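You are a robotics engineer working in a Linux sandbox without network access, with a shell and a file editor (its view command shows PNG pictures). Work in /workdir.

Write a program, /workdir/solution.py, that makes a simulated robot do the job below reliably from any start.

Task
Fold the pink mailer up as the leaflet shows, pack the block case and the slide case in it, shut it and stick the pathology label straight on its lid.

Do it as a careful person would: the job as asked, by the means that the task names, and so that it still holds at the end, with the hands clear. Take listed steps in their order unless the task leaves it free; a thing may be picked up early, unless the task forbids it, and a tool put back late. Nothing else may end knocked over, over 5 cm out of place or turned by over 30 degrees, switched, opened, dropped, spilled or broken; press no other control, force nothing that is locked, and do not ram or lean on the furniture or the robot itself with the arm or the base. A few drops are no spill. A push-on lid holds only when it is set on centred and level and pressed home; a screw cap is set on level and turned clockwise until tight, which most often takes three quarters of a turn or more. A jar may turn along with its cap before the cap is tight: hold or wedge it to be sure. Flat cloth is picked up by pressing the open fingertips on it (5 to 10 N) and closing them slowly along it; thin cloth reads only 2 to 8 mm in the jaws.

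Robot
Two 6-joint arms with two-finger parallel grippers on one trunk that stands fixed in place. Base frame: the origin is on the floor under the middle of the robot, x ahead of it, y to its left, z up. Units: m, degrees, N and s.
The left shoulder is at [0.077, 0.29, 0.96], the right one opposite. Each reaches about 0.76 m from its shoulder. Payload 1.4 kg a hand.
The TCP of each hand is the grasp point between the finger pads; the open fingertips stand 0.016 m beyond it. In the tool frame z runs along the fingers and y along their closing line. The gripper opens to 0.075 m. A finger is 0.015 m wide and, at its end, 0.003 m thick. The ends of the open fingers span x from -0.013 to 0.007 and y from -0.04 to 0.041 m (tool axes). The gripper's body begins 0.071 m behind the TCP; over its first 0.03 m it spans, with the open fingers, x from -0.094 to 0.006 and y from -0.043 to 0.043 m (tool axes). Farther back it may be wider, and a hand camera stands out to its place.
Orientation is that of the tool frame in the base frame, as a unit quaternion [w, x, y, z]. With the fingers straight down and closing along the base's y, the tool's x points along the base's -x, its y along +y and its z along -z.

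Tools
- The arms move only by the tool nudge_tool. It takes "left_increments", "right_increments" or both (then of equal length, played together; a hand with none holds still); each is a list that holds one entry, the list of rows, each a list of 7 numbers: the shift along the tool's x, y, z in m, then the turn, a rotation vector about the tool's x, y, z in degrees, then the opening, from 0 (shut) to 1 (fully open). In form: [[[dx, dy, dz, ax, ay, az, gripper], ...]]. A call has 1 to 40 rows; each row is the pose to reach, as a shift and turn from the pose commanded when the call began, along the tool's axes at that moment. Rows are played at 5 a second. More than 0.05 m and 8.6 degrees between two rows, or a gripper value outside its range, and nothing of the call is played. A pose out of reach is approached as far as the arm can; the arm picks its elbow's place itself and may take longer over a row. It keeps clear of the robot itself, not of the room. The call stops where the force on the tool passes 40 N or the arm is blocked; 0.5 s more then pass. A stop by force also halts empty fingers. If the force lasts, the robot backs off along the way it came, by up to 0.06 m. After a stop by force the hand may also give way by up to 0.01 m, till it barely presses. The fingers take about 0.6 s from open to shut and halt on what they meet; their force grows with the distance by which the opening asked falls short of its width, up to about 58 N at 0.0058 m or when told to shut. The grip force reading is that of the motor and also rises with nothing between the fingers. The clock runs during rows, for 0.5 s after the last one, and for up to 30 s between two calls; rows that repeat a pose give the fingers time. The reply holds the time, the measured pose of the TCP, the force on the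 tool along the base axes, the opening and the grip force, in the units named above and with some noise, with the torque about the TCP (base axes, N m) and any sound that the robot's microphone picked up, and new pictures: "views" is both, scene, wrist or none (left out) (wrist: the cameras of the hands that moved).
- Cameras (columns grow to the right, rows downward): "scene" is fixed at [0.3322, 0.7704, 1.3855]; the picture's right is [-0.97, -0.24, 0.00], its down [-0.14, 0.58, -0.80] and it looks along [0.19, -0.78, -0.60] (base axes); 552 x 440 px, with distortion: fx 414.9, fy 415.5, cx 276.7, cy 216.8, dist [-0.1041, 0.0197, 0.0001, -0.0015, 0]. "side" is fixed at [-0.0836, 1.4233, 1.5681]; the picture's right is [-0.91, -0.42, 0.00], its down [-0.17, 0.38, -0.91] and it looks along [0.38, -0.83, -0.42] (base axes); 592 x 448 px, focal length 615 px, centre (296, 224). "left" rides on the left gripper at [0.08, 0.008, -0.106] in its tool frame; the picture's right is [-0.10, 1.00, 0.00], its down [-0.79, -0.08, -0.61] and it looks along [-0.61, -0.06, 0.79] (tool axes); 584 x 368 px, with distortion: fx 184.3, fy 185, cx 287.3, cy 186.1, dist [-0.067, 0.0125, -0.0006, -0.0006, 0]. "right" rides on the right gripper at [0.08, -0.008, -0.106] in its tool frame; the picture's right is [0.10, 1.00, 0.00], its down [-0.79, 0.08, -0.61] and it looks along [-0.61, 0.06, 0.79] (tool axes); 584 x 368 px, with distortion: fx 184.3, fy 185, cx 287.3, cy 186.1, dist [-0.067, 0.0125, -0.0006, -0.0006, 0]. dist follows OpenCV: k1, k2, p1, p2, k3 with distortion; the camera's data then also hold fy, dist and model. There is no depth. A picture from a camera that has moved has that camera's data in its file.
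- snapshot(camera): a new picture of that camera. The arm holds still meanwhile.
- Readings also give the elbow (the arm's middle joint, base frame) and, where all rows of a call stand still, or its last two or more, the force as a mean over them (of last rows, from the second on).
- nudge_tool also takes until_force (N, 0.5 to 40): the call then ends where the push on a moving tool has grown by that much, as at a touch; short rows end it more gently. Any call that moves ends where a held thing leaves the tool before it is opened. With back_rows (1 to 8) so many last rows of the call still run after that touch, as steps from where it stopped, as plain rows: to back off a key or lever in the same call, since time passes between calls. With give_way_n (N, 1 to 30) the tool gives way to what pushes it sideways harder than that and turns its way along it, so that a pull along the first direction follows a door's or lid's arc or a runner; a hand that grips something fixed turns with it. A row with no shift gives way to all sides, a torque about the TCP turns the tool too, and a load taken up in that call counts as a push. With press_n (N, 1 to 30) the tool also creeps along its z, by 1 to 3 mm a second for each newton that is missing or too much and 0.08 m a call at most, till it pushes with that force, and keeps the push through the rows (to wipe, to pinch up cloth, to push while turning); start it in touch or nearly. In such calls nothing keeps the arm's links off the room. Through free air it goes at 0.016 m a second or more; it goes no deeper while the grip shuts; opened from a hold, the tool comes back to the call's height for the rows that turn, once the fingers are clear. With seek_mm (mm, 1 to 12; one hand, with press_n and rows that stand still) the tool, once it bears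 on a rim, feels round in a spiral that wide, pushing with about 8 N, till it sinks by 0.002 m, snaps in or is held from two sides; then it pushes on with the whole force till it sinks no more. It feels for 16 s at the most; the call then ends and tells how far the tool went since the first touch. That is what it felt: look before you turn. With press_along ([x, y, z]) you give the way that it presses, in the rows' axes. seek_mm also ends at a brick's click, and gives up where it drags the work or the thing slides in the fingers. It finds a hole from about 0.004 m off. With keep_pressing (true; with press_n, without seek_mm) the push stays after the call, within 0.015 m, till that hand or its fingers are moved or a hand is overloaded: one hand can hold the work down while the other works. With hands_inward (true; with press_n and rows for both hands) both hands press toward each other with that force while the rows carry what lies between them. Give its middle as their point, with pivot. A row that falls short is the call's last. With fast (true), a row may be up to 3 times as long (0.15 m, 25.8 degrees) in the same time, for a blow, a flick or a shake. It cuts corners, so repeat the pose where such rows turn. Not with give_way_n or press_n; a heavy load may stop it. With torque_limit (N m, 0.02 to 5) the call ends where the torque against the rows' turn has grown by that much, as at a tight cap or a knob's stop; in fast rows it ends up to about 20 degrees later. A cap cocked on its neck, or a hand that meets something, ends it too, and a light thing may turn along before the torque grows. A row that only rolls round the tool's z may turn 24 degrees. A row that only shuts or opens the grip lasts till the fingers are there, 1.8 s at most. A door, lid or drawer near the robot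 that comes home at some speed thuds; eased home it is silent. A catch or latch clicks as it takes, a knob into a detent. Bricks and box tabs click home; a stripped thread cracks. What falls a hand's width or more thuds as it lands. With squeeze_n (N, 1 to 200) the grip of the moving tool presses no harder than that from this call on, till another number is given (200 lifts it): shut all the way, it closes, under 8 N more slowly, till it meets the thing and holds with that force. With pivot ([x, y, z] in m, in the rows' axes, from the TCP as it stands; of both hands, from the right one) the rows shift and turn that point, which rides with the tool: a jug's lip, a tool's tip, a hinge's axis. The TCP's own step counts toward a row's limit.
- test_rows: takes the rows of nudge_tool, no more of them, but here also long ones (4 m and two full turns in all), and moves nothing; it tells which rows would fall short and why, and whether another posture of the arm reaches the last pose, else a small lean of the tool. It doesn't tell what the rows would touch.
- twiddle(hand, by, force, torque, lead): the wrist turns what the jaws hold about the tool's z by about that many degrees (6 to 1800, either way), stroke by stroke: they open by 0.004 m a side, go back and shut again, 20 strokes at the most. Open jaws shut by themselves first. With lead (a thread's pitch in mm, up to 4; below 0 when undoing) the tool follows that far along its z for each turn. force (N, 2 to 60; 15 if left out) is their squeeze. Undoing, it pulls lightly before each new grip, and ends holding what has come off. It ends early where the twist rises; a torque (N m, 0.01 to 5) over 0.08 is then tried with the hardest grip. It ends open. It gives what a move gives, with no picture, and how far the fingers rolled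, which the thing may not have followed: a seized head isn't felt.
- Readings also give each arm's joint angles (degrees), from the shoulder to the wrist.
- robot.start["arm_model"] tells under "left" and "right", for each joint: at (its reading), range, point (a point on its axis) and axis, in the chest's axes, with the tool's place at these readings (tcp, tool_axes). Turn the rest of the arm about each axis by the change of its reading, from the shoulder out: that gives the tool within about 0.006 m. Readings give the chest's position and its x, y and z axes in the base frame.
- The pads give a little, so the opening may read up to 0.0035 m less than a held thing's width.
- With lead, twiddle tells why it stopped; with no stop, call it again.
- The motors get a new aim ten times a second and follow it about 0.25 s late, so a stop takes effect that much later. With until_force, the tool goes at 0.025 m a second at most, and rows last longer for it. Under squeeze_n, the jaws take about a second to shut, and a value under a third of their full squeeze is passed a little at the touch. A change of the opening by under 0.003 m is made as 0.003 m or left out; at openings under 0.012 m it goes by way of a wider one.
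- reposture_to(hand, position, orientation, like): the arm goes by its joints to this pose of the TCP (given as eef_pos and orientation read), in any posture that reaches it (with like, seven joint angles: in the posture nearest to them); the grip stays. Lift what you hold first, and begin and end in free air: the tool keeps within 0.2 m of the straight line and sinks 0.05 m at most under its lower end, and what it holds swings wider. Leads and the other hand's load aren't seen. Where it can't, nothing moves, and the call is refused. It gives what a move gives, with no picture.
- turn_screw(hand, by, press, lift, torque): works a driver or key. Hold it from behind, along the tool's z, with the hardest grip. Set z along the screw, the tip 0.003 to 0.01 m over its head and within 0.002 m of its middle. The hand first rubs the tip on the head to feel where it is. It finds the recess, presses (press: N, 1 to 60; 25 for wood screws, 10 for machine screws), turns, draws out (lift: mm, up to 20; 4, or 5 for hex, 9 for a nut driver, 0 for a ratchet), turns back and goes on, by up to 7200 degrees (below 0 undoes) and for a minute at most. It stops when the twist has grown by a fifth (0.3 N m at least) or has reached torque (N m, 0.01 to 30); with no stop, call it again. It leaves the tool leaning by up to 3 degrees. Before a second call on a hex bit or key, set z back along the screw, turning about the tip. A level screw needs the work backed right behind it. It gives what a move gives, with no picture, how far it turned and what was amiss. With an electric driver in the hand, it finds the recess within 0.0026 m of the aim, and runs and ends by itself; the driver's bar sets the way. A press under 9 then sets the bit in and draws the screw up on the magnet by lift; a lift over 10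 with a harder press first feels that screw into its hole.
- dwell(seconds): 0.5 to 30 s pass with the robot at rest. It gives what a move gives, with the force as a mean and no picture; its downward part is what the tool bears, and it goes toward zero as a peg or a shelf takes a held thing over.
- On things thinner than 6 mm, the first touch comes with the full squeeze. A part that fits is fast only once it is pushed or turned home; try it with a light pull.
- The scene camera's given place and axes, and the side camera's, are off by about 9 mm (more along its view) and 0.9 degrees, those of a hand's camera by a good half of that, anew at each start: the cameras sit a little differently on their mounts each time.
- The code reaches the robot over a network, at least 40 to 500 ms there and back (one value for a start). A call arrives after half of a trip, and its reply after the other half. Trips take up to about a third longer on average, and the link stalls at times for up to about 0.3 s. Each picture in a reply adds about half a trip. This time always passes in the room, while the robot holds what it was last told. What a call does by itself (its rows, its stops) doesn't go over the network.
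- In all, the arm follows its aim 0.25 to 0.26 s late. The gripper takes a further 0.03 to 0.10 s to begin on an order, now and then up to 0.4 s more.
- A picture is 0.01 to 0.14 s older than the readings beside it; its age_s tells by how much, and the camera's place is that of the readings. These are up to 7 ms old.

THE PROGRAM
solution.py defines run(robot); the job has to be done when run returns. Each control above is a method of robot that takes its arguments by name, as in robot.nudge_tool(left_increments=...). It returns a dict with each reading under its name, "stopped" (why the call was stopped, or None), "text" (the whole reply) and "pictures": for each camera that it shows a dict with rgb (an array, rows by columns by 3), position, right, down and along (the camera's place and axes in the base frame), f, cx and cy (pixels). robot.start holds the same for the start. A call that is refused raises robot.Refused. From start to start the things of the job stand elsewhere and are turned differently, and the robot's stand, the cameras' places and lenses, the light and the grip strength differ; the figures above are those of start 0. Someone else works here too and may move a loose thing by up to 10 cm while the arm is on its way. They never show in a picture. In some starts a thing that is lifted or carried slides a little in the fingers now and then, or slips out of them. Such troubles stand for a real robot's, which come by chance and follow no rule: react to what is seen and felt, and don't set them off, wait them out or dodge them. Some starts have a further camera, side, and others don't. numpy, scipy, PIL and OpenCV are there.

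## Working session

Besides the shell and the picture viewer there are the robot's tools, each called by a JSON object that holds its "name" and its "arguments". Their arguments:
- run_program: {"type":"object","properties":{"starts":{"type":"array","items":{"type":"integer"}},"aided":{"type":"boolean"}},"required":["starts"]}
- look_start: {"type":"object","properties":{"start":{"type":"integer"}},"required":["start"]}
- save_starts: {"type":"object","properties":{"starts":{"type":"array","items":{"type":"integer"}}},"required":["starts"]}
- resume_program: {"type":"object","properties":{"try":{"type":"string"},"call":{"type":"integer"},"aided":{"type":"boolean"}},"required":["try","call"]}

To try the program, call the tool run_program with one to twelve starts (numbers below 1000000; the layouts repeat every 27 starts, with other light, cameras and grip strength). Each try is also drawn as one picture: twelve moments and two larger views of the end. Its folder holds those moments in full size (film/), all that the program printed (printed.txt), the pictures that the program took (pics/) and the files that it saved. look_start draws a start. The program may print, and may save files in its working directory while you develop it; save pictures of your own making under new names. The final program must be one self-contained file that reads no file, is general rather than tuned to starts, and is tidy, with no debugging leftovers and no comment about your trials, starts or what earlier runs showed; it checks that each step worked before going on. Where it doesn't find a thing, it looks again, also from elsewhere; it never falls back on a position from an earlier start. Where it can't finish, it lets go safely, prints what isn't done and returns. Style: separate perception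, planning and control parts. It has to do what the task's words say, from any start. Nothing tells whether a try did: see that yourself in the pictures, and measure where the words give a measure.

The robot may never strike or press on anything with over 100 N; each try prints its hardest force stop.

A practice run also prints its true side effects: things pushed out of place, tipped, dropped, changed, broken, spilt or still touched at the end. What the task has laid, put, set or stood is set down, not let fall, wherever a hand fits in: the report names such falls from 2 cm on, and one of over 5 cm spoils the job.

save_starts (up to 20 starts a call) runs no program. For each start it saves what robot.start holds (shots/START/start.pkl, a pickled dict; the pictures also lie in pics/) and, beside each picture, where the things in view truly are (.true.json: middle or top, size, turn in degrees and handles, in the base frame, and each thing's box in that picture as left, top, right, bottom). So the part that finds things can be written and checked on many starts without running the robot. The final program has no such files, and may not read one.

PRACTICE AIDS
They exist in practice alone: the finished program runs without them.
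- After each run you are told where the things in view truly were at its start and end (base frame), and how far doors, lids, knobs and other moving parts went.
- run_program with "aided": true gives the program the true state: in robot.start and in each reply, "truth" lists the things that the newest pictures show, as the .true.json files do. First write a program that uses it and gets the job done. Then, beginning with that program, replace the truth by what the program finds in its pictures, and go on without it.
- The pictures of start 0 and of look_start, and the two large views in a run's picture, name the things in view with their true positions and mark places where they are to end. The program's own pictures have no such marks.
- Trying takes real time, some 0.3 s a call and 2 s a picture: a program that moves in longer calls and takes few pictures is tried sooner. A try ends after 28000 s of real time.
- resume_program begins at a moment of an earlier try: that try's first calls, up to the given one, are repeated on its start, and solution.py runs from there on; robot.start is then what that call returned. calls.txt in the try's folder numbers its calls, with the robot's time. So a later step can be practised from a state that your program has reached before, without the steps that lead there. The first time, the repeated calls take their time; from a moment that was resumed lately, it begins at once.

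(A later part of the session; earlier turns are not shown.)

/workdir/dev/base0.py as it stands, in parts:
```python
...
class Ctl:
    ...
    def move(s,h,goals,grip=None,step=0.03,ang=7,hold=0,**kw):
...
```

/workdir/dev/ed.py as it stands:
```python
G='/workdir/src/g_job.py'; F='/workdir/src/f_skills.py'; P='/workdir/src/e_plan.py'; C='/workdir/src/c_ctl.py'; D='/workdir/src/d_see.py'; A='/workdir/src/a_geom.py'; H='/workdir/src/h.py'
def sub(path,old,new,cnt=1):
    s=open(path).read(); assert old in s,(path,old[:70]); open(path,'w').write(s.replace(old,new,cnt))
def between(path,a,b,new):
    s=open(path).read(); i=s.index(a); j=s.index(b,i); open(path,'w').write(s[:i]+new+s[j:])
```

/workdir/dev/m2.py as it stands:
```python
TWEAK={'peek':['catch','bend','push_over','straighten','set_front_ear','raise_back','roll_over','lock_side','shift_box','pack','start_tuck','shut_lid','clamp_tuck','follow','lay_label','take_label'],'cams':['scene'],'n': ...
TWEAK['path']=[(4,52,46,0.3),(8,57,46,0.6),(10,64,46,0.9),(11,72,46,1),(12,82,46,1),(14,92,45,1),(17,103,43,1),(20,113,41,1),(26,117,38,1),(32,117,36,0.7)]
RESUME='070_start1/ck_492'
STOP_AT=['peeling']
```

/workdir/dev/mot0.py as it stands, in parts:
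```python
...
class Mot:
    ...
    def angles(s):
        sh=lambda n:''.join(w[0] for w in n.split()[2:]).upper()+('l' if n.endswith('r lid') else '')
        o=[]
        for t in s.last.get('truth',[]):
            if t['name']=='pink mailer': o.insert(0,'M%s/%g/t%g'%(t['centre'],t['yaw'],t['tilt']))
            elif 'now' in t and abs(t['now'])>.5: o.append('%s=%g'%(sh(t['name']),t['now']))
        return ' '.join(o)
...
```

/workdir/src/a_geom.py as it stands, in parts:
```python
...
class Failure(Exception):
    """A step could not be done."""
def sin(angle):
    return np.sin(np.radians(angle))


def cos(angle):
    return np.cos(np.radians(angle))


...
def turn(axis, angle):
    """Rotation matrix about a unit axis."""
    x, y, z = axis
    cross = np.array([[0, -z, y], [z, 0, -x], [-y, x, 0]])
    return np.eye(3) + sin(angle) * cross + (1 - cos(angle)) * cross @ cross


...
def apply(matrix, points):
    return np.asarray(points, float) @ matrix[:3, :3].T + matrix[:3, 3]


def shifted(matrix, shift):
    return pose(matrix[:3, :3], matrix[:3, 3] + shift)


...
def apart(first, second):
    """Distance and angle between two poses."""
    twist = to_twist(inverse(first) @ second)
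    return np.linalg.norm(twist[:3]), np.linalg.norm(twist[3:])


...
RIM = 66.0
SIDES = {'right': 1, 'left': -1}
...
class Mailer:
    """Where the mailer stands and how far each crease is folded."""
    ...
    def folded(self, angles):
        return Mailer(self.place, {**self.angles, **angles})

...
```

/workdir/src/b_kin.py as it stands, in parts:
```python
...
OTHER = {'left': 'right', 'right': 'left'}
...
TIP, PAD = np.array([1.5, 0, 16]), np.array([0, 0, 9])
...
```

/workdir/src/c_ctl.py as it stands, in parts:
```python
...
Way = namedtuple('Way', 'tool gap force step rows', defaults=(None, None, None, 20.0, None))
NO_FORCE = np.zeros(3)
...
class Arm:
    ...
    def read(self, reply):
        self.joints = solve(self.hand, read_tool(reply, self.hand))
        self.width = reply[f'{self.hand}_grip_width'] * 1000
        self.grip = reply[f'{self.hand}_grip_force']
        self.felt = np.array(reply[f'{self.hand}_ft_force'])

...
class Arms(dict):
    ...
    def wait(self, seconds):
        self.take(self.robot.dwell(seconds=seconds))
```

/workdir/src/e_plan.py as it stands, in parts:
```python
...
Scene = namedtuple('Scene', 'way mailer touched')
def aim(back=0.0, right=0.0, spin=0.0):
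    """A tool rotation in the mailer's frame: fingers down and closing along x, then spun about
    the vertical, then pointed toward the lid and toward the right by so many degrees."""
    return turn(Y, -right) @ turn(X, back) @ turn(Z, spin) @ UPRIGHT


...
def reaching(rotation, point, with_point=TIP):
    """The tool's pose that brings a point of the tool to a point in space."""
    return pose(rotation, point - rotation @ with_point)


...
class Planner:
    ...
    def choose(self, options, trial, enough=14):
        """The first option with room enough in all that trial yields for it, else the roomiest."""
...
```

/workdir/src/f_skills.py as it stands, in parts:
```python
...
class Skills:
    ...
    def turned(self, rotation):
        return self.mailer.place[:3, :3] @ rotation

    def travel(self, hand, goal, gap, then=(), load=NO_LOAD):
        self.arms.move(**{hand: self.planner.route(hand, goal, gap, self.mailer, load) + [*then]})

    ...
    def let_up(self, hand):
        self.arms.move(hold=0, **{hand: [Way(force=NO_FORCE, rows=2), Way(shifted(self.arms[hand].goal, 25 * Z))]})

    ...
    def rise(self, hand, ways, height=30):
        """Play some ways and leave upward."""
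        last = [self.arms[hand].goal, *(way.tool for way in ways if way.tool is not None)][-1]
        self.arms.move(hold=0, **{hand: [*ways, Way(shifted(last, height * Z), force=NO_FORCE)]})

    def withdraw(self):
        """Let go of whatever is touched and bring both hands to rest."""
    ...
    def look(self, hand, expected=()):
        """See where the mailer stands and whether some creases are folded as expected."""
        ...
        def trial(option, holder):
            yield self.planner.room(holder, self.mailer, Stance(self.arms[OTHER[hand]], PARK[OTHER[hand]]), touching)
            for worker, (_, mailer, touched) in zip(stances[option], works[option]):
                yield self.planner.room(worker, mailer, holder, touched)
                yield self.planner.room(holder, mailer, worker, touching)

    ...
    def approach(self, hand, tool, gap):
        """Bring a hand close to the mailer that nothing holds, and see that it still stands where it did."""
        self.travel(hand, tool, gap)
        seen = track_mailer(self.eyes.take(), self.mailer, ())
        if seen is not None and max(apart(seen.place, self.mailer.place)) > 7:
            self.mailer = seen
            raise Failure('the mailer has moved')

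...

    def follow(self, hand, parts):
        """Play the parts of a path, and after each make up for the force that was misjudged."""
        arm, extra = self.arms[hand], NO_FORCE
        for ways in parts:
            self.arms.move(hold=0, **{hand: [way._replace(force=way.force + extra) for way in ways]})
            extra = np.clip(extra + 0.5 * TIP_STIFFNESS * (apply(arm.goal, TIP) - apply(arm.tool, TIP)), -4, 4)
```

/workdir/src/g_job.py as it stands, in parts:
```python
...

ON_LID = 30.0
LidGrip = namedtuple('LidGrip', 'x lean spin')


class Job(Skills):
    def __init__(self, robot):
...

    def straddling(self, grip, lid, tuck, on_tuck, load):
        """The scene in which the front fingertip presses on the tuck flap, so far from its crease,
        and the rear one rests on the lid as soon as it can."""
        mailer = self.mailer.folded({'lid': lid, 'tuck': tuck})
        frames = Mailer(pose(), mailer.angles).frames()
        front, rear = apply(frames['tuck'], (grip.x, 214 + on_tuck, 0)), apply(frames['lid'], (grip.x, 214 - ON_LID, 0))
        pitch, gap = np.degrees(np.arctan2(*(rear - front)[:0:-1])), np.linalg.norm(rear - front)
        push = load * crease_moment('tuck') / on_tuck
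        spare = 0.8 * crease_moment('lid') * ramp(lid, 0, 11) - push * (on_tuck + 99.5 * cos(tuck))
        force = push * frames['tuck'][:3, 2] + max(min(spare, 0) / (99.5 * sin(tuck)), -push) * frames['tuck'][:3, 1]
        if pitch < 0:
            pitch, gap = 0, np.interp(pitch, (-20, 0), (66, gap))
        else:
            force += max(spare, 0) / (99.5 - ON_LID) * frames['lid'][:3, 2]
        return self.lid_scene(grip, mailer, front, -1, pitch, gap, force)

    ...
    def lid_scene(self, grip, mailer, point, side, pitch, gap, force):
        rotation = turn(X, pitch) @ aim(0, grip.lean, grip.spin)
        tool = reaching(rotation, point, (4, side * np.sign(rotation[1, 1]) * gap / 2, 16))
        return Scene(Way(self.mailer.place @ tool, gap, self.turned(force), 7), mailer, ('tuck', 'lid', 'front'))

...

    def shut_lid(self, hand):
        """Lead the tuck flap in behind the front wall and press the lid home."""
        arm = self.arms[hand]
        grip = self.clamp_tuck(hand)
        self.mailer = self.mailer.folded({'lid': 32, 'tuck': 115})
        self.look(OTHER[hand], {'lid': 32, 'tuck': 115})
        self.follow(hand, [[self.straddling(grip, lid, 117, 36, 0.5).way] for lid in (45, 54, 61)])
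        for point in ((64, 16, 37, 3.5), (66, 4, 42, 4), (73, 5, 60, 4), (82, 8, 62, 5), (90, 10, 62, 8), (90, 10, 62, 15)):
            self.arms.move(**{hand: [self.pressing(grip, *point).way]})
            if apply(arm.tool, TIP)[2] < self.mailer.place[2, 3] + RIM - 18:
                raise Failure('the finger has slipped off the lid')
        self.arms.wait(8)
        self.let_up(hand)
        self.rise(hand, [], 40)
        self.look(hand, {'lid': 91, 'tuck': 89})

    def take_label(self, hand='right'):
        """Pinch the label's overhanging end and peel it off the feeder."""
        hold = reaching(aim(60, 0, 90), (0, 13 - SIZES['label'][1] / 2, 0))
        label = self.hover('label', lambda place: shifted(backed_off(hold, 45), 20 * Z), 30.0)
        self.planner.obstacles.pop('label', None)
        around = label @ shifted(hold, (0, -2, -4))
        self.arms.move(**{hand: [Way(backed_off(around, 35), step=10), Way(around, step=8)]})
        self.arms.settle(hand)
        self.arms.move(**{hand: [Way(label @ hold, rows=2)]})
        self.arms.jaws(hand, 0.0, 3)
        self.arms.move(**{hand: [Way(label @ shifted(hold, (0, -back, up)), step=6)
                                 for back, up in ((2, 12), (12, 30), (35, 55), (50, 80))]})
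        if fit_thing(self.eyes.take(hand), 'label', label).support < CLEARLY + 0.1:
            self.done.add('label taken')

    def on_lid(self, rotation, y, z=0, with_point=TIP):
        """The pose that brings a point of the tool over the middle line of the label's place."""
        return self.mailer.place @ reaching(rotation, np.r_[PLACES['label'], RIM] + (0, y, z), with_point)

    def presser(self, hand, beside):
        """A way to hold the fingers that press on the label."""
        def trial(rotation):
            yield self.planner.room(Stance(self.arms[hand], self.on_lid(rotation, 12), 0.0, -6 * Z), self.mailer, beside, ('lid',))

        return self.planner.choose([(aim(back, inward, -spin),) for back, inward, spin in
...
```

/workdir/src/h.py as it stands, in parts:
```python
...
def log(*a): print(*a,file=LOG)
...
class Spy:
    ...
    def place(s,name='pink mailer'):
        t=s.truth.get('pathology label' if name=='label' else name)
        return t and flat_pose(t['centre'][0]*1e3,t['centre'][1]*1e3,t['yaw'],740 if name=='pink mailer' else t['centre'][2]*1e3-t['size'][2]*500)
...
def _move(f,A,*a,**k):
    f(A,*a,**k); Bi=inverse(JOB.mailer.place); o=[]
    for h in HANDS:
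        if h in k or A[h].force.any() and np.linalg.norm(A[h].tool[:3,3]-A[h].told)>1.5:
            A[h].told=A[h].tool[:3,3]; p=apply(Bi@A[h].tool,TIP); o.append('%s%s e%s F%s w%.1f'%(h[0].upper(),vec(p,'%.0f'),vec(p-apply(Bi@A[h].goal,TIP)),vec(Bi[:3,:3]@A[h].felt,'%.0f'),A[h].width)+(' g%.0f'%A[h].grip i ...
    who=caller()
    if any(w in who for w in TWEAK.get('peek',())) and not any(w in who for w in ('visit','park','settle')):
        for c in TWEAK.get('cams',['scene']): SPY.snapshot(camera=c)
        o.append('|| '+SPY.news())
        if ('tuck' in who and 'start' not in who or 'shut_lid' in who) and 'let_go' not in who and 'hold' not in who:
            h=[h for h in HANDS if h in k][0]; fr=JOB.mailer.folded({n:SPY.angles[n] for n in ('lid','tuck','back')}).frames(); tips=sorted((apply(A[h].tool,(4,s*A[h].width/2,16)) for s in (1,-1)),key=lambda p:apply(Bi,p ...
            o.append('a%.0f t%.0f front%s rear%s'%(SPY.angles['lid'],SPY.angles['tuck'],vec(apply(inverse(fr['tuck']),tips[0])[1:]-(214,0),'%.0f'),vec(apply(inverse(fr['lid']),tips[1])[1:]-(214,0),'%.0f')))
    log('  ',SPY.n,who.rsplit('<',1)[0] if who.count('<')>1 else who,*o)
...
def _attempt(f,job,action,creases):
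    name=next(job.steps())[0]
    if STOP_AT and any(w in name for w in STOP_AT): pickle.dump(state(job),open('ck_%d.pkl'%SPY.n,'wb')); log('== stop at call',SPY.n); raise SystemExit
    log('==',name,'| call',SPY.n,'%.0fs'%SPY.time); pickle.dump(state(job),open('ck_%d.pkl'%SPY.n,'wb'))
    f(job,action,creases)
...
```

{"name": "resume_program", "arguments": {"try": "070_start1", "call": 492, "aided": true}}

```text
start 1: the program ran to its end; ended at 1167 s after 189 calls; force stops 0; side effects: none; picture: runs/071_start1/film.png
truly, at the start (base frame, m): pink mailer middle [0.478, 0.057, 0.741], turned -112.0 degrees; block case middle [0.638, -0.224, 0.758], turned -95.0 degrees; pink mailer inside top [0.482, 0.055, 0.743], turned -112.0 degrees; slide case middle [0.566, -0.217, 0.757], turned -95.0 degrees; pathology label middle [0.738, -0.233, 0.823], turned -95.0 degrees; pink mailer right front ear middle [0.364, -0.007, 0.741], turned to -0.0 degrees (shut 90.0, open 0.0); pink mailer front wall middle [0.402, 0.088, 0.741], turned to 0.0 degrees (shut 90.0, open 0.0); pink mailer right inner wall middle [0.409, -0.113, 0.741], turned to -0.0 degrees (shut 90.0, open 0.0); pink mailer right wall top middle [0.422, -0.082, 0.741], turned to -0.0 degrees (shut 90.0, open 0.0); pink mailer left front ear middle [0.442, 0.182, 0.741], turned to -0.0 degrees (shut 90.0, open 0.0); pink mailer right outer wall middle [0.435, -0.05, 0.741], turned to -0.0 degrees (shut 90.0, open 0.0); pink mailer right back ear middle [0.515, -0.069, 0.741], turned to 0.0 degrees (shut 90.0, open 0.0); pink mailer left outer wall middle [0.522, 0.163, 0.741], turned to -0.0 degrees (shut 90.0, open 0.0); pink mailer back wall middle [0.555, 0.025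, 0.741], turned to -0.0 degrees (shut 90.0, open 0.0); pink mailer left wall top middle [0.535, 0.195, 0.741], turned to -0.0 degrees (shut 90.0, open 0.0); pink mailer right lid wing middle [0.594, -0.094, 0.741], turned to 0.0 degrees (shut 90.0, open 0.0)
truly, at the end (base frame, m): pink mailer middle [0.679, 0.03, 0.741], turned -94.0 degrees; block case middle [0.666, 0.002, 0.753], turned 176.0 degrees; pink mailer inside top [0.683, 0.029, 0.743], turned -94.0 degrees; slide case middle [0.674, 0.069, 0.752], turned 176.0 degrees; pathology label middle [0.738, -0.233, 0.823], turned -95.0 degrees; dispatch board middle [0.688, -0.229, 0.744], turned -95.0 degrees; pink mailer left front ear middle [0.656, 0.112, 0.771], turned to 89.5 degrees (shut 90.0, open 0.0); pink mailer tuck flap middle [0.63, 0.033, 0.866], turned to 55.6 degrees (shut 90.0, open 0.0); pink mailer left wall top middle [0.685, 0.11, 0.805], turned to 82.5 degrees (shut 90.0, open 0.0); pink mailer left lid wing middle [0.683, 0.098, 0.822], turned to 99.8 degrees (shut 90.0, open 0.0)
truly, parts that move: pink mailer right front ear turns from 90 (shut) to 0 (open) degrees: -0 at the start, -27.9 to 162.5 on the way, 89.5 at the end; pink mailer front wall turns from 90 (shut) to 0 (open) degrees: 0 at the start, 0 to 146.6 on the way, 90.5 at the end; pink mailer right inner wall turns from 90 (shut) to 0 (open) degrees: -0 at the start, -0 to 101.4 on the way, 99.4 at the end; pink mailer right wall top turns from 90 (shut) to 0 (open) degrees: -0 at the start, -0.1 to 97 on the way, 79.9 at the end; pink mailer left front ear turns from 90 (shut) to 0 (open) degrees: -0 at the start, -27.9 to 153.7 on the way, 89.5 at the end; pink mailer right outer wall turns from 90 (shut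) to 0 (open) degrees: -0 at the start, -0 to 90.8 on the way, 89.6 at the end; pink mailer right back ear turns from 90 (shut) to 0 (open) degrees: 0 at the start, 0 to 169.4 on the way, 89.5 at the end; pink mailer left outer wall turns from 90 (shut) to 0 (open) degrees: -0 at the start, -0 to 90.4 on the way, 89.6 at the end
Stopped: shutting the lid did not work. Not done: shutting the lid, peeling the label off, laying the label on the lid, pressing the label down.
```

```bash
cd /workdir && cat > dev/lid.sh <<'E'
#!/bin/bash
awk -v N=${2:-1} '/^== shutting/{n++} n==N' /workdir/runs/$1*/log.txt | grep -v "park\|choose" | sed 's/follow<//; s/<shut_lid//; s/Lid=[0-9-]* //; s/Tk=[0-9]* a/a/; s/[RL][FB]E=[0-9?]* //g; s/[RL][OTI]=[0-9?-]* //g; s/clamp_tuck//; s/  */ /g' | cut -c1-170
E
chmod +x dev/lid.sh; dev/lid.sh 071
```

```text
== shutting the lid | call 494 899s
 496 let_go<withdraw R[81 -48 78] e[0.2 1.8 -2.7] F[-2 1 -1] w20.6 || M(449 52|-90 t0) F=90 B=89 Tk=48 RW=99 LT=82
 501 travel< L[0 61 201] e[-1.9 0.2 2.1] F[0 0 1] w65.5 || LW=100 a-0 t48 front[42 -7] rear[36 -38]
 503 L[-0 47 188] e[-2.5 -2.5 -5.2] F[1 3 2] w65.5 || a6 t55 front[33 -7] rear[18 -41]
 505 L[-1 40 183] e[-2.7 0.7 -5.1] F[1 3 2] w65.5 || a8 t60 front[32 -7] rear[12 -39]
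 507 L[-1 34 177] e[-2.8 1.9 -4.4] F[0 2 3] w65.5 || a10 t69 front[31 -6] rear[6 -36]
 509 L[-0 31 172] e[-2.4 2.6 -2.3] F[-1 2 4] w65.5 || a11 t75 front[30 -6] rear[1 -35]
 511 L[-0 27 166] e[-2.2 0.9 0.9] F[-1 3 4] w65.5 || a14 t81 front[30 -5] rear[-5 -34]
 513 L[0 25 159] e[-1.9 0.6 4.3] F[-1 1 3] w65.5 || a15 t91 front[29 -5] rear[-12 -32]
 515 L[2 24 148] e[-0.1 2.6 3.7] F[-1 1 2] w59.7 || a9 t112 front[41 -5] rear[-19 -17]
 517 L[3 20 142] e[1.1 2.5 6.7] F[0 0 6] w47.8 || a10 t115 front[42 -3] rear[-23 -6]
 519 L[8 15 139] e[5.9 5.8 8.7] F[-1 2 5] w37.1 g4 || M(459 50|-91 t0) a21 t115 front[26 4] rear[-25 -11]
 521 L[7 -7 123] e[5.0 -10.4 -2.2] F[1 1 3] w36.8 || Tk=101 a43 t101 front[15 5] rear[-31 -12]
 522 travel<visit L[7 -8 122] e[4.8 -12.0 -4.0] F[2 2 4] w36.8 R[86 -106 190] e[4.2 -0.5 -0.8] F[-1 1 -0] w20.6
 SEE#0 0.60 1s [446.6 52.3 -91.0] moved[2.3 9.0 0.0]0.1 F=94 B=88 Tk=107 RW=99 LW=98
 true M(459 51 1|-91 t0) F=90 B=91 Tk=100 RW=99 LW=100 | err [-1.1 -12.5 -2.4]0.0 !! Tk=7 B=-3 Lid=4 F=4 LT=5
 525 shut_lid L[0 -29 103] e[-1.8 -17.1 -7.7] F[2 0 2] w36.8 || M(467 53|-92 t0) a60 t92 front[18 1] rear[-26 -6]
 527 shut_lid L[-1 -17 101] e[-3.3 1.2 0.6] F[1 -0 0] w36.8 || M(485 53|-92 t0) a60 t89 front[16 16] rear[-34 -13]
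 529 shut_lid L[1 -15 97] e[-1.5 6.8 5.3] F[-1 -1 3] w36.5 || M(490 52|-92 t0) a64 t86 front[13 22] rear[-37 -16]
 531 shut_lid L[-2 -33 85] e[-4.3 -6.8 -9.3] F[0 -1 2] w36.5 || M(484 51|-95 t0) a78 t64 front[5 2] rear[-31 -10]
 533 shut_lid L[-3 -33 87] e[-5.3 -3.6 -8.7] F[-1 -1 2] w42.6 || a78 t64 front[3 -5] rear[-34 -9]
 535 shut_lid L[-6 -47 79] e[-7.8 -5.0 -8.4] F[0 2 2] w60.6 || M(479 54|-95 t0) a84 t63 front[14 -23] rear[-31 -7]
 537 shut_lid L[-6 -48 74] e[-7.9 -1.9 -1.0] F[-1 1 5] w60.6 || a85 t54 front[20 -19] rear[-31 -6]
 539 shut_lid L[-6 -49 67] e[-8.0 -1.6 2.7] F[-4 -4 17] w60.3 || a87 t37 front[28 -9] rear[-31 -2]
 541 shut_lid L[-7 -51 63] e[-8.7 -3.9 -0.5] F[-4 -6 24] w60.3 || a87 t30 front[32 -5] rear[-28 1]
 544 let_up L[-1 -42 90] e[-3.2 4.6 1.4] F[-1 1 -1] w60.6 || a73 t42 front[28 -2] rear[-31 -11]
 546 rise L[1 -45 128] e[-1.2 1.7 -0.8] F[0 -0 -0] w60.6 || a54 t42 front[43 -4] rear[-7 -17]
 547 travel<visit L[-78 -129 146] e[-0.4 -1.0 1.0] F[1 1 0] w60.6
 SEE#1 0.70 2s [469.2 55.7 -94.0] moved[-3.8 22.5 0.0]-3.1 F=96 B=89 Tk=43 RW=97 LW=100
 true M(480 53 1|-95 t0) F=91 B=91? Tk=42 RW=99 LW=100 | err [-1.8 -11.0 -2.4]1.0 F=5 LT=5
```

```bash
cd /workdir && python3 - <<'E'
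exec(open('dev/ed.py').read())
sub(G,"ON_LID = 30.0\nLidGrip = namedtuple('LidGrip', 'x lean spin')\n\n\n","")
between(G,"    def straddling(","    def take_label(",'''    def shut_lid(self, hand):
        """Fold the tuck flap against the wings with the front fingertip, push the open jaws over the wedge that
        flap and lid then make, lead the flap in behind the front wall, and press the lid home with the rear fingertip."""
        sign, arm, fork = SIDES[hand], self.arms[hand], 42.0
        start, rest = self.mailer.angles['lid'], self.mailer.angles['tuck']

        def scene(lid, tuck, name, distance, pitch, gap, force, inward):
            mailer = self.mailer.folded({'lid': lid, 'tuck': tuck})
            rotation = turn(X, pitch) @ aim(0, -sign * inward, 90 * sign)
            fingertip = np.array([7, -np.sign(distance * rotation[1, 1]) * gap / 2, 19])
            tool = reaching(self.turned(rotation), mailer.point(name, 0, 214 + distance, 0), fingertip)
            return Scene(Way(tool, gap, self.turned(force), 7), mailer, ('tuck', 'lid', 'front'))

        def folding(lid, tuck, load, inward):
            force = load * turn(X, lid) @ (0, 0.5, -4.5)
            return scene(lid, tuck, 'tuck', 44, 0, np.interp(tuck, (85, 115), (66, fork + 4)), force, inward)

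        def leading(lid, inward):
            pitch = max(lid - 40, 0)
            return scene(lid, 115, 'tuck', fork * cos(lid - pitch) / sin(115) - 2.5, pitch, fork, turn(X, lid) @ (0, -1.5, -7), inward)

        def pressing(lid, pitch, gap, force, inward):
            return scene(lid, 95, 'lid', -38, pitch, gap, -force * Z, inward)

        self.withdraw()
        inward, = self.planner.choose(zip((25, 35, 15, 45)), lambda inward: self.planner.trial(
            hand, [folding(start - 5, rest - 25, 0, inward), leading(66, inward), pressing(90, 10, 68, 8, inward)]))
        first = folding(start, rest, 0, inward).way
        self.approach(hand, shifted(first.tool, self.turned((0, -10, 22))), first.gap)
        self.follow(hand, [[first], *([folding(max(start, 0) + lid, max(rest + 4, tuck), load, inward).way] for lid, tuck, load in (
            (4, 52, 0.3), (8, 60, 0.7), (10, 70, 1), (11, 81, 1), (12, 92, 1), (13, 104, 1), (14, 115, 1)))])
        self.follow(hand, [[leading(lid, inward).way] for lid in np.linspace(max(start, 0) + 16, 66, 8)], Z)
        drift = (apply(arm.tool, TIP) - apply(arm.goal, TIP)) * (1, 1, 0)
        self.mailer = Mailer(shifted(self.mailer.place, drift), self.mailer.angles)
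        for point in ((67, 14, 43, 4), (69, 4, 50, 4), (75, 5, 66, 4), (83, 8, 68, 5), (90, 10, 68, 8), (90, 10, 68, 15)):
            self.arms.move(**{hand: [pressing(*point, inward).way]})
            if apply(arm.tool, TIP)[2] < self.mailer.place[2, 3] + RIM - 18:
                raise Failure('the finger has slipped off the lid')
        self.arms.wait(8)
        self.let_up(hand)
        self.rise(hand, [], 40)
        self.look(hand, {'lid': 91, 'tuck': 89})

''')
sub(F,"def follow(self, hand, parts):","def follow(self, hand, parts, axes=(1, 1, 1)):")
sub(F,"(apply(arm.goal, TIP) - apply(arm.tool, TIP)), -4, 4)","(apply(arm.goal, TIP) - apply(arm.tool, TIP)) * axes, -4, 4)")
sub(H,"(4,s*A[h].width/2,16)","(7,s*A[h].width/2,19)")
sub(H,"    if STOP_AT and any(w in name for w in STOP_AT):","    if STOP_AT and any(w in name for w in STOP_AT) or job.tries[name]>TWEAK.get('tries',99):")
E
sed -i "s/^TWEAK\['path'\].*/TWEAK['tries']=1/" dev/m2.py; sed -i '$d' dev/lib.py; sed -n '/    def point/,/^$/p' src/a_geom.py; ./mk dev/m2.py && timeout 200 python3 dev/fake.py 1 | tail -5; grep "choose\|FAIL\|==" /tmp/fake/1/log.txt | head
```

```text
    def point(self, name, x, y, z=HALF_CARD):
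        """A point given in the flat blank, where it now is."""
        return apply(self.frames()[name], (x, y, z))

== shutting the lid | call 494 0s
   choose 20 shut_lid 4 [45] [ 46. 366.  20. 326. 223.  40.  83. 229. 216.]
== stop at call 551
== end call 551 60s M(478 57 1|-112 t0) Tk=48? LBE=90? LI=97? LW=100?
```

{"name": "resume_program", "arguments": {"try": "070_start1", "call": 492, "aided": true}}

```text
start 1: the program ran to its end; ended at 932 s after 18 calls; force stops 0; side effects: none; picture: runs/072_start1/film.png
truly, at the start (base frame, m): pink mailer middle [0.478, 0.057, 0.741], turned -112.0 degrees; block case middle [0.638, -0.224, 0.758], turned -95.0 degrees; pink mailer inside top [0.482, 0.055, 0.743], turned -112.0 degrees; slide case middle [0.566, -0.217, 0.757], turned -95.0 degrees; pathology label middle [0.738, -0.233, 0.823], turned -95.0 degrees; pink mailer right front ear middle [0.364, -0.007, 0.741], turned to -0.0 degrees (shut 90.0, open 0.0); pink mailer front wall middle [0.402, 0.088, 0.741], turned to 0.0 degrees (shut 90.0, open 0.0); pink mailer right inner wall middle [0.409, -0.113, 0.741], turned to -0.0 degrees (shut 90.0, open 0.0); pink mailer right wall top middle [0.422, -0.082, 0.741], turned to -0.0 degrees (shut 90.0, open 0.0); pink mailer left front ear middle [0.442, 0.182, 0.741], turned to -0.0 degrees (shut 90.0, open 0.0); pink mailer right outer wall middle [0.435, -0.05, 0.741], turned to -0.0 degrees (shut 90.0, open 0.0); pink mailer right back ear middle [0.515, -0.069, 0.741], turned to 0.0 degrees (shut 90.0, open 0.0); pink mailer left outer wall middle [0.522, 0.163, 0.741], turned to -0.0 degrees (shut 90.0, open 0.0); pink mailer back wall middle [0.555, 0.025, 0.741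], turned to -0.0 degrees (shut 90.0, open 0.0); pink mailer left wall top middle [0.535, 0.195, 0.741], turned to -0.0 degrees (shut 90.0, open 0.0); pink mailer right lid wing middle [0.594, -0.094, 0.741], turned to 0.0 degrees (shut 90.0, open 0.0)
truly, at the end (base frame, m): pink mailer middle [0.449, 0.052, 0.741], turned -90.0 degrees; block case middle [0.45, 0.027, 0.753], turned -179.0 degrees; slide case middle [0.448, 0.082, 0.752], turned 179.0 degrees; pathology label middle [0.738, -0.233, 0.823], turned -95.0 degrees; pink mailer tuck flap middle [0.484, 0.052, 0.923], turned to 48.3 degrees (shut 90.0, open 0.0); pink mailer left lid wing middle [0.48, 0.12, 0.855], turned to 100.2 degrees (shut 90.0, open 0.0); pink mailer left wall top middle [0.449, 0.132, 0.805], turned to 82.4 degrees (shut 90.0, open 0.0); pink mailer lid middle [0.503, 0.052, 0.854], turned to -1.3 degrees (shut 90.0, open 0.0); pink mailer left front ear middle [0.421, 0.132, 0.772], turned to 89.5 degrees (shut 90.0, open 0.0); pink mailer front wall middle [0.397, 0.052, 0.773], turned to 90.0 degrees (shut 90.0, open 0.0); pink mailer left inner wall middle [0.449, 0.128, 0.775], turned to 96.8 degrees (shut 90.0, open 0.0); pink mailer left outer wall middle [0.449, 0.135, 0.773], turned to 89.6 degrees (shut 90.0, open 0.0); pink mailer right lid wing middle [0.48, -0.017, 0.855], turned to 98.8 degrees (shut 90.0, open 0.0); pink mailer right wall top middle [0.449, -0.028, 0.805], turned to 79.8 degrees (shut 90.0, open 0.0); pink mailer back wall middle [0.501, 0.052, 0.773], turned to 89.4 degrees (shut 90.0, open 0.0); pink mailer right inner wall middle [0.449, -0.024, 0.775], turned to 99.4 degrees (shut 90.0, open 0.0)
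truly, parts that move: pink mailer right front ear turns from 90 (shut) to 0 (open) degrees: -0 at the start, -0 to 89.5 on the way, 89.5 at the end; pink mailer front wall turns from 90 (shut) to 0 (open) degrees: 0 at the start, 0 to 90 on the way, 90 at the end; pink mailer right inner wall turns from 90 (shut) to 0 (open) degrees: -0 at the start, -0 to 99.5 on the way, 99.4 at the end; pink mailer right wall top turns from 90 (shut) to 0 (open) degrees: -0 at the start, -0 to 79.8 on the way, 79.8 at the end; pink mailer left front ear turns from 90 (shut) to 0 (open) degrees: -0 at the start, -0 to 89.5 on the way, 89.5 at the end; pink mailer right outer wall turns from 90 (shut) to 0 (open) degrees: -0 at the start, -0 to 89.6 on the way, 89.6 at the end; pink mailer right back ear turns from 90 (shut) to 0 (open) degrees: 0 at the start, 0 to 0 on the way, 0 at the end; pink mailer left outer wall turns from 90 (shut) to 0 (open) degrees: -0 at the start, -0 to 89.6 on the way, 89.6 at the end
```

```bash
cd /workdir && dev/lid.sh 072
```

```text
== shutting the lid | call 494 899s
 496 let_go<withdraw R[81 -48 79] e[0.3 2.0 -1.7] F[-1 1 -1] w20.6 || M(449 52|-90 t0) F=90 B=89 Tk=48 RW=99 LW=100
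 501 travel<approach L[1 51 222] e[-0.4 -1.4 -1.5] F[1 4 1] w65.5 || a-1 t48 front[63 -11] rear[53 -25]
 SEE#0 0.65 0s [434.6 47.6 -90.3] moved[7.2 -2.9 0.0]0.7 F=93 B=88 Tk=48 RW=98 LW=99
 true M(449 52 1|-90 t0) F=90 B=89 Tk=48 RW=99 LW=100 | err [4.4 -14.4 -2.4]-0.3 F=3 RT=5
 FAILURE the mailer has moved approach
 504 let_go<withdraw L[-37 57 259] e[-0.3 1.1 4.0] F[0 -2 -1] w65.5
 508 travel<visit L[-79 -85 219] e[-0.1 -0.6 3.3] F[-0 2 2] w65.5
 SEE#1 0.63 2s [433.8 52.0 -89.8] moved[-4.4 -0.8 0.0]0.5 F=93 B=89 Tk=49 RW=100 LW=98
 true M(449 52 1|-90 t0) F=90 B=89 Tk=48 RW=99 LW=100 | err [-0.0 -15.2 -2.4]0.2 F=3 RT=5
== stop at call 510
EXIT 
== end call 510 931s M(449 52 1|-90 t0) F=90 B=89 Tk=48 RW=99 LW=100
```

```bash
cd /workdir && python3 - <<'E'
exec(open('dev/ed.py').read())
sub(F,"        if seen is not None and max(apart(seen.place, self.mailer.place)) > 7:","        doubt = (12 if self.mailer.angles['back'] > 70 else 7) + min(self.planner.caution, 7)\n        if seen is not None and max(apart(seen.place, self.mailer.place)) > doubt:")
E
./mk dev/m2.py
```

```text
(no output)
```

{"name": "resume_program", "arguments": {"try": "070_start1", "call": 492, "aided": true}}

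```text
start 1: the program ran to its end; ended at 969 s after 63 calls; force stops 0; side effects: none; picture: runs/073_start1/film.png
truly, at the start (base frame, m): pink mailer middle [0.478, 0.057, 0.741], turned -112.0 degrees; block case middle [0.638, -0.224, 0.758], turned -95.0 degrees; pink mailer inside top [0.482, 0.055, 0.743], turned -112.0 degrees; slide case middle [0.566, -0.217, 0.757], turned -95.0 degrees; pathology label middle [0.738, -0.233, 0.823], turned -95.0 degrees; pink mailer right front ear middle [0.364, -0.007, 0.741], turned to -0.0 degrees (shut 90.0, open 0.0); pink mailer front wall middle [0.402, 0.088, 0.741], turned to 0.0 degrees (shut 90.0, open 0.0); pink mailer right inner wall middle [0.409, -0.113, 0.741], turned to -0.0 degrees (shut 90.0, open 0.0); pink mailer right wall top middle [0.422, -0.082, 0.741], turned to -0.0 degrees (shut 90.0, open 0.0); pink mailer left front ear middle [0.442, 0.182, 0.741], turned to -0.0 degrees (shut 90.0, open 0.0); pink mailer right outer wall middle [0.435, -0.05, 0.741], turned to -0.0 degrees (shut 90.0, open 0.0); pink mailer right back ear middle [0.515, -0.069, 0.741], turned to 0.0 degrees (shut 90.0, open 0.0); pink mailer left outer wall middle [0.522, 0.163, 0.741], turned to -0.0 degrees (shut 90.0, open 0.0); pink mailer back wall middle [0.555, 0.025, 0.741], turned to -0.0 degrees (shut 90.0, open 0.0); pink mailer left wall top middle [0.535, 0.195, 0.741], turned to -0.0 degrees (shut 90.0, open 0.0); pink mailer right lid wing middle [0.594, -0.094, 0.741], turned to 0.0 degrees (shut 90.0, open 0.0)
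truly, at the end (base frame, m): slide case middle [0.467, 0.093, 0.752], turned -178.0 degrees; pathology label middle [0.738, -0.233, 0.823], turned -95.0 degrees; pink mailer left front ear middle [0.438, 0.141, 0.772], turned to 89.5 degrees (shut 90.0, open 0.0); pink mailer left wall top middle [0.467, 0.142, 0.805], turned to 82.5 degrees (shut 90.0, open 0.0); pink mailer front wall middle [0.418, 0.06, 0.773], turned to 89.2 degrees (shut 90.0, open 0.0); pink mailer tuck flap middle [0.421, 0.06, 0.772], turned to 88.1 degrees (shut 90.0, open 0.0); pink mailer left lid wing middle [0.469, 0.13, 0.78], turned to 100.0 degrees (shut 90.0, open 0.0); pink mailer left inner wall middle [0.467, 0.138, 0.775], turned to 96.8 degrees (shut 90.0, open 0.0); pink mailer left outer wall middle [0.467, 0.145, 0.773], turned to 89.6 degrees (shut 90.0, open 0.0); pink mailer lid middle [0.47, 0.062, 0.802], turned to 91.5 degrees (shut 90.0, open 0.0); pink mailer right wall top middle [0.473, -0.019, 0.805], turned to 80.2 degrees (shut 90.0, open 0.0); pink mailer right lid wing middle [0.474, -0.007, 0.779], turned to 98.7 degrees (shut 90.0, open 0.0); pink mailer back wall middle [0.521, 0.063, 0.773], turned to 91.1 degrees (shut 90.0, open 0.0); pink mailer right inner wall middle [0.473, -0.015, 0.775], turned to 99.1 degrees (shut 90.0, open 0.0); pink mailer right outer wall middle [0.473, -0.022, 0.773], turned to 89.6 degrees (shut 90.0, open 0.0); dispatch board middle [0.688, -0.229, 0.744], turned -95.0 degrees
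truly, parts that move: pink mailer right front ear turns from 90 (shut) to 0 (open) degrees: -0 at the start, -0 to -0 on the way, -0 at the end; pink mailer front wall turns from 90 (shut) to 0 (open) degrees: 0 at the start, 0 to 90 on the way, 89.2 at the end; pink mailer right inner wall turns from 90 (shut) to 0 (open) degrees: -0 at the start, -0 to 99.5 on the way, 99.1 at the end; pink mailer right wall top turns from 90 (shut) to 0 (open) degrees: -0 at the start, -0 to 80.2 on the way, 80.2 at the end; pink mailer left front ear turns from 90 (shut) to 0 (open) degrees: -0 at the start, -0 to 89.5 on the way, 89.5 at the end; pink mailer right outer wall turns from 90 (shut) to 0 (open) degrees: -0 at the start, -0 to 89.6 on the way, 89.6 at the end; pink mailer right back ear turns from 90 (shut) to 0 (open) degrees: 0 at the start, 0 to 0 on the way, 0 at the end; pink mailer left outer wall turns from 90 (shut) to 0 (open) degrees: -0 at the start, -0 to 89.6 on the way, 89.6 at the end
```

```bash
cd /workdir && dev/lid.sh 073
```

```text
== shutting the lid | call 494 899s
 496 let_go<withdraw R[81 -48 79] e[0.5 1.9 -2.3] F[-1 1 -1] w20.6 || M(449 51|-90 t0) F=90 B=89 Tk=48 RW=99 LW=100
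 501 travel<approach L[1 51 222] e[-0.3 -1.5 -1.5] F[1 3 1] w65.5 || a-1 t48 front[63 -11] rear[53 -25]
 SEE#0 0.63 0s [435.0 46.9 -90.1] moved[8.0 -2.5 0.0]0.9 F=93 B=88 Tk=48 RW=98 LW=99
 true M(449 51 1|-90 t0) F=90 B=89 Tk=48 RW=99 LW=100 | err [4.1 -14.0 -2.4]-0.1 F=3 LI=-6
 505 shut_lid L[-0 60 201] e[-2.0 -2.5 -0.5] F[0 -0 1] w65.5 || a-0 t48 front[41 -4] rear[32 -37]
 507 shut_lid L[1 52 193] e[-1.0 0.5 -4.1] F[1 3 2] w65.5 || a4 t52 front[34 -4] rear[20 -40]
 509 shut_lid L[-1 47 184] e[-3.1 7.2 -5.8] F[-1 4 2] w65.5 || a9 t54 front[23 -3] rear[7 -47]
 511 shut_lid L[-0 37 176] e[-1.8 4.6 -4.5] F[0 4 1] w65.5 || a14 t63 front[21 -3] rear[-2 -45]
 513 shut_lid L[-0 33 171] e[-1.9 3.2 -0.3] F[0 2 4] w65.5 || a16 t70 front[21 -2] rear[-8 -43]
 515 shut_lid L[0 23 162] e[-1.4 -3.6 0.7] F[0 2 4] w61.5 || a21 t75 front[21 -1] rear[-16 -36]
 517 shut_lid L[6 18 159] e[4.5 -5.5 6.8] F[-0 0 6] w53.6 || a21 t86 front[22 -2] rear[-16 -26]
 519 shut_lid L[6 17 148] e[4.6 -5.3 5.1] F[-1 -0 6] w46.4 || a20 t106 front[26 1] rear[-23 -16]
 521 shut_lid L[1 9 136] e[-0.6 -10.4 -6.8] F[2 -0 4] w42.6 || a20 t116 front[38 0] rear[-32 -3]
 523 shut_lid L[-0 8 133] e[-1.9 -4.5 -3.8] F[1 1 6] w40.3 g5 || M(452 51|-90 t0) a23 t115 front[36 3] rear[-34 -3]
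 525 shut_lid L[0 6 131] e[-1.3 -0.2 1.3] F[0 1 6] w40.3 g5 || a24 t115 front[36 3] rear[-34 -3]
 527 shut_lid L[0 5 130] e[-1.4 4.1 6.6] F[-0 -0 7] w40.3 g4 || a25 t115 front[36 3] rear[-35 -3]
 529 shut_lid L[1 0 125] e[-1.0 5.6 8.7] F[0 0 5] w40.3 g4 || M(460 52|-90 t0) a32 t115 front[34 5] rear[-36 -5]
 531 shut_lid L[-1 1 117] e[-2.5 12.3 8.4] F[0 -1 7] w40.3 g5 || M(464 53|-90 t0) a40 t115 front[31 13] rear[-42 -11]
 533 shut_lid L[-4 -1 105] e[-5.7 15.5 4.4] F[1 -0 4] w40.9 || M(469 55|-90 t0) a51 t114 front[30 20] rear[-50 -14]
 535 shut_lid L[-7 -5 95] e[-8.7 15.0 3.4] F[-0 -0 3] w40.9 || M(471 59|-90 t0) a60 t113 front[30 22] rear[-52 -13]
 537 shut_lid L[-0 -14 95] e[-1.9 8.5 1.3] F[1 -0 4] w41.2 || M(478 59|-90 t0) a62 t106 front[24 13] rear[-48 -7]
 539 shut_lid L[-4 -16 92] e[-5.9 10.0 -3.3] F[-1 -1 3] w50.5 || a66 t105 front[20 5] rear[-53 -5]
 541 shut_lid L[-4 -36 83] e[-6.2 0.4 -5.0] F[-0 3 1] w66.4 || M(475 60|-90 t0) a77 t100 front[11 -20] rear[-45 -3]
 543 shut_lid L[-7 -46 69] e[-8.7 -6.3 -8.5] F[1 2 0] w66.4 || M(468 62|-88 t0) a89 t91 front[5 -28] rear[-37 -1]
 545 shut_lid L[-8 -47 62] e[-9.7 -6.1 -7.0] F[-2 -2 11] w66.1 || a92 t88 front[8 -28] rear[-36 2]
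 547 shut_lid L[-8 -49 60] e[-10.2 -8.3 -9.3] F[-2 -3 15] w69.3 || a92 t88 front[10 -32] rear[-35 4]
 550 let_up L[-1 -36 96] e[-2.4 4.8 2.2] F[-0 -0 -1] w69.3 || a92 t88 front[-24 -18] rear[-50 -34]
 552 rise L[-1 -43 133] e[-2.6 -1.5 -0.9] F[-1 -1 -0] w69.3 || a92 t88 front[-62 -24] rear[-45 -70]
 553 travel<visit L[-78 -128 148] e[-0.6 -0.0 1.4] F[1 1 1] w69.3
 SEE#1 0.60 2s [459.6 61.8 -86.7] moved[1.3 6.8 0.0]4.3 F=91 B=90 Tk=81 RW=99 LW=104
 true M(470 62 1|-88 t0) F=89 B=91 Tk=88 RW=99 LW=100 | err [-0.2 -10.4 -2.4]1.3 Tk=-7 LW=4 LI=-6
== stop at call 555
EXIT 
== end call 555 968s M(470 62 1|-88 t0) F=89 B=91 Tk=88 RW=99 LW=100
```

```bash
cd /workdir && python3 - <<'E'
exec(open('dev/ed.py').read())
between(G,"    def shut_lid(","    def take_label(",'''    def lid_scene(self, rotation, lid, tuck, distance, gap, force):
        """One fingertip on the tuck flap, so far from its crease, or else the other one on the lid."""
        mailer = self.mailer.folded({'lid': lid, 'tuck': tuck})
        point = mailer.point('tuck' if distance > 0 else 'lid', 0, 214 + distance, 0)
        tool = reaching(self.turned(rotation), point, np.array([7, -np.sign(distance * rotation[1, 1]) * gap / 2, 19]))
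        return Scene(Way(tool, gap, self.turned(force), 7), mailer, ('tuck', 'lid', 'front'))

    def tuck_in(self, hand, rotation, fork=42.0):
        """Fold the tuck flap against the wings with the front fingertip, push the open jaws over the
        wedge that flap and lid then make, and lead the flap in behind the front wall."""
        arm, start, rest = self.arms[hand], self.mailer.angles['lid'], self.mailer.angles['tuck']

        def folding(lid, tuck, distance, load):
            force = turn(X, lid + min(tuck / 2 - 45, 6)) @ (0, 0, -load)
            return self.lid_scene(rotation, lid, tuck, distance, np.interp(tuck, (85, 105), (66, 48)), force).way

        def leading(lid):
            pitch = max(lid - 40, 0)
            depth = fork * cos(lid - pitch) / sin(115) - 2.5
            return self.lid_scene(turn(X, pitch) @ rotation, lid, 115, depth, fork, turn(X, lid) @ (0, -2, -7)).way

        if start > 38:
            raise Failure('the lid is too far down for the tuck flap to pass the front wall')
        first, wedged = folding(start, rest, 48, 0), max(start, 0) + 16
        self.approach(hand, shifted(first.tool, self.turned((0, -6, 22))), first.gap)
        path = [folding(wedged - lid, max(rest + 4, tuck), distance, load) for lid, tuck, distance, load in (
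            (12, 52, 50, 1), (8, 60, 52, 2.5), (6, 70, 53, 4), (5, 81, 52, 4), (4, 92, 49, 4), (3, 104, 46, 4.5), (2, 115, 44, 4.5))]
        self.follow(hand, [first, *path, leading(wedged), leading(wedged + 6)])
        self.look(OTHER[hand], {'lid': wedged + 6, 'tuck': 115})
        if self.mailer.angles['tuck'] < 100:
            raise Failure('the tuck flap has slipped from the finger')
        self.follow(hand, [leading(lid) for lid in np.linspace(wedged + 13, 68, 6)], Z)
        drift = (apply(arm.tool, TIP) - apply(arm.goal, TIP)) * (1, 1, 0)
        self.mailer = Mailer(shifted(self.mailer.place, drift), self.mailer.angles)

    def shut_lid(self, hand):
        """Tuck the flap in and press the lid home with the rear fingertip."""
        sign, arm, start = SIDES[hand], self.arms[hand], self.mailer.angles['lid']

        def pressing(rotation, lid, pitch, gap, force):
            return self.lid_scene(turn(X, pitch) @ rotation, lid, 95, -38, gap, -force * Z)

        self.withdraw()
        rotation, = self.planner.choose([(aim(0, -sign * inward, 90 * sign),) for inward in (25, 35, 15, 45)], lambda rotation: (
            self.planner.trial(hand, [self.lid_scene(rotation, start, 25, 60, 66, NO_FORCE), pressing(rotation, 68, 28, 42, 7)])))
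        presses = [(75, 5, 66, 4), (83, 8, 68, 5), (90, 10, 68, 8), (90, 10, 68, 15)]
        if start > 59 and self.mailer.angles['tuck'] > 80:
            first = pressing(rotation, start, 5, 66, 0).way
            self.travel(hand, shifted(first.tool, 25 * Z), first.gap, then=[first])
        else:
            self.tuck_in(hand, rotation)
            presses = [(69, 16, 43, 4), (71, 4, 50, 4), *presses]
        for point in presses:
            self.arms.move(**{hand: [pressing(rotation, *point).way]})
            if apply(arm.tool, TIP)[2] < self.mailer.place[2, 3] + RIM - 18:
                raise Failure('the finger has slipped off the lid')
        self.arms.wait(8)
        self.let_up(hand)
        self.rise(hand, [], 40)
        self.look(hand, {'lid': 91, 'tuck': 89})

''')
between(F,"    def follow(","            extra = np.clip(",'''    def follow(self, hand, ways, axes=(1, 1, 1)):
        """Play a path way by way, and after each make up for the force that was misjudged along some axes."""
        arm, extra = self.arms[hand], NO_FORCE
        for way in ways:
            self.arms.move(hold=0, **{hand: [way._replace(force=way.force + extra)]})
''')
E
sed -i "s/'clamp_tuck'/'tuck_in'/; s/070_start1\/ck_492/070_start2\/ck_516/; s/'n':494/'n':518/" dev/m2.py; cat dev/m1.py; ./mk dev/m2.py && timeout 200 python3 dev/fake.py 2 | tail -5; grep "choose\|FAIL\|==" /tmp/fake/2/log.txt | head;  XS="375 410 450 480" YS="-20 20 70" timeout 500 python3 dev/feas.py "lid" | grep -v pack
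```

```text
TWEAK={'peek':['catch','bend','push_over','straighten','set_front_ear','raise_back','roll_over','lock_side','shift_box','pack','start_tuck','shut_lid','follow','lay_label','take_label'],'cams':['scene']}
== shutting the lid | call 518 0s
   choose 20 shut_lid 2 ['.'] [ 36. 320.  20.  50. 261.  40.  83. 140. 137.]
== stop at call 576
== end call 576 61s M(404 277 1|-104 t0) Tk=48? LBE=90? LT=82? LI=97? LW=100?
               x375        | x410        | x450        | x480         y [-20, 20, 70]
lid r           20  16  20 |  20  20  20 |  20   -   - |   -   -   -
lid             16  20  16 |  20  20  16 |   -  20  20 |   -   -   -
```

{"name": "resume_program", "arguments": {"try": "070_start2", "call": 516, "aided": true}}

```text
start 2: the program ran to its end; ended at 1133 s after 68 calls; force stops 0; side effects: none; picture: runs/074_start2/film.png
truly, at the start (base frame, m): pink mailer middle [0.404, 0.277, 0.741], turned -104.0 degrees; block case middle [0.47, -0.11, 0.758], turned -90.0 degrees; pink mailer inside top [0.408, 0.277, 0.743], turned -104.0 degrees; slide case middle [0.398, -0.11, 0.757], turned -90.0 degrees; pathology label middle [0.571, -0.11, 0.823], turned -90.0 degrees; pink mailer right front ear middle [0.3, 0.198, 0.741], turned to -0.0 degrees (shut 90.0, open 0.0); pink mailer right wall top middle [0.368, 0.132, 0.741], turned to -0.0 degrees (shut 90.0, open 0.0); pink mailer right outer wall middle [0.377, 0.166, 0.741], turned to -0.0 degrees (shut 90.0, open 0.0); pink mailer right inner wall middle [0.36, 0.099, 0.741], turned to -0.0 degrees (shut 90.0, open 0.0); pink mailer front wall middle [0.324, 0.297, 0.741], turned to 0.0 degrees (shut 90.0, open 0.0); pink mailer right back ear middle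 [0.459, 0.158, 0.741], turned to 0.0 degrees (shut 90.0, open 0.0); pink mailer back wall middle [0.485, 0.257, 0.741], turned to -0.0 degrees (shut 90.0, open 0.0); pink mailer left front ear middle [0.35, 0.397, 0.741], turned to -0.0 degrees (shut 90.0, open 0.0); pink mailer right lid wing middle [0.541, 0.146, 0.741], turned to 0.0 degrees (shut 90.0, open 0.0); pink mailer left outer wall middle [0.432, 0.389, 0.741], turned to -0.0 degrees (shut 90.0, open 0.0); pink mailer lid middle [0.564, 0.238, 0.741], turned to -0.0 degrees (shut 90.0, open 0.0)
truly, at the end (base frame, m): pink mailer middle [0.406, 0.084, 0.741], turned -90.0 degrees; block case middle [0.406, 0.055, 0.753], turned 179.0 degrees; pink mailer inside top [0.41, 0.084, 0.743], turned -90.0 degrees; slide case middle [0.404, 0.116, 0.752], turned 180.0 degrees; pathology label middle [0.571, -0.11, 0.823], turned -90.0 degrees; pink mailer left wall top middle [0.406, 0.164, 0.805], turned to 82.5 degrees (shut 90.0, open 0.0); pink mailer left front ear middle [0.377, 0.164, 0.772], turned to 89.5 degrees (shut 90.0, open 0.0); pink mailer front wall middle [0.354, 0.084, 0.773], turned to 89.2 degrees (shut 90.0, open 0.0); pink mailer tuck flap middle [0.357, 0.084, 0.772], turned to 88.1 degrees (shut 90.0, open 0.0); pink mailer left lid wing middle [0.408, 0.152, 0.779], turned to 99.5 degrees (shut 90.0, open 0.0); pink mailer left inner wall middle [0.406, 0.16, 0.775], turned to 96.8 degrees (shut 90.0, open 0.0); pink mailer left outer wall middle [0.406, 0.167, 0.773], turned to 89.6 degrees (shut 90.0, open 0.0); pink mailer lid middle [0.406, 0.084, 0.802], turned to 91.5 degrees (shut 90.0, open 0.0); pink mailer right wall top middle [0.405, 0.003, 0.805], turned to 80.9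 degrees (shut 90.0, open 0.0); pink mailer right front ear middle [0.376, 0.004, 0.772], turned to 89.5 degrees (shut 90.0, open 0.0); pink mailer left back ear middle [0.435, 0.164, 0.771], turned to 89.5 degrees (shut 90.0, open 0.0)
truly, parts that move: pink mailer right front ear turns from 90 (shut) to 0 (open) degrees: -0 at the start, -26.1 to 161.3 on the way, 89.5 at the end; pink mailer right wall top turns from 90 (shut) to 0 (open) degrees: -0 at the start, -0 to 82.4 on the way, 80.9 at the end; pink mailer right outer wall turns from 90 (shut) to 0 (open) degrees: -0 at the start, -0.2 to 90.7 on the way, 89.6 at the end; pink mailer right inner wall turns from 90 (shut) to 0 (open) degrees: -0 at the start, -1.6 to 112 on the way, 98.3 at the end; pink mailer front wall turns from 90 (shut) to 0 (open) degrees: 0 at the start, 0 to 145.9 on the way, 89.2 at the end; pink mailer right back ear turns from 90 (shut) to 0 (open) degrees: 0 at the start, 0 to 170.7 on the way, 89.7 at the end; pink mailer back wall turns from 90 (shut) to 0 (open) degrees: -0 at the start, -0 to 91.2 on the way, 91.2 at the end; pink mailer left front ear turns from 90 (shut) to 0 (open) degrees: -0 at the start, -26.6 to 157.2 on the way, 89.5 at the end
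```

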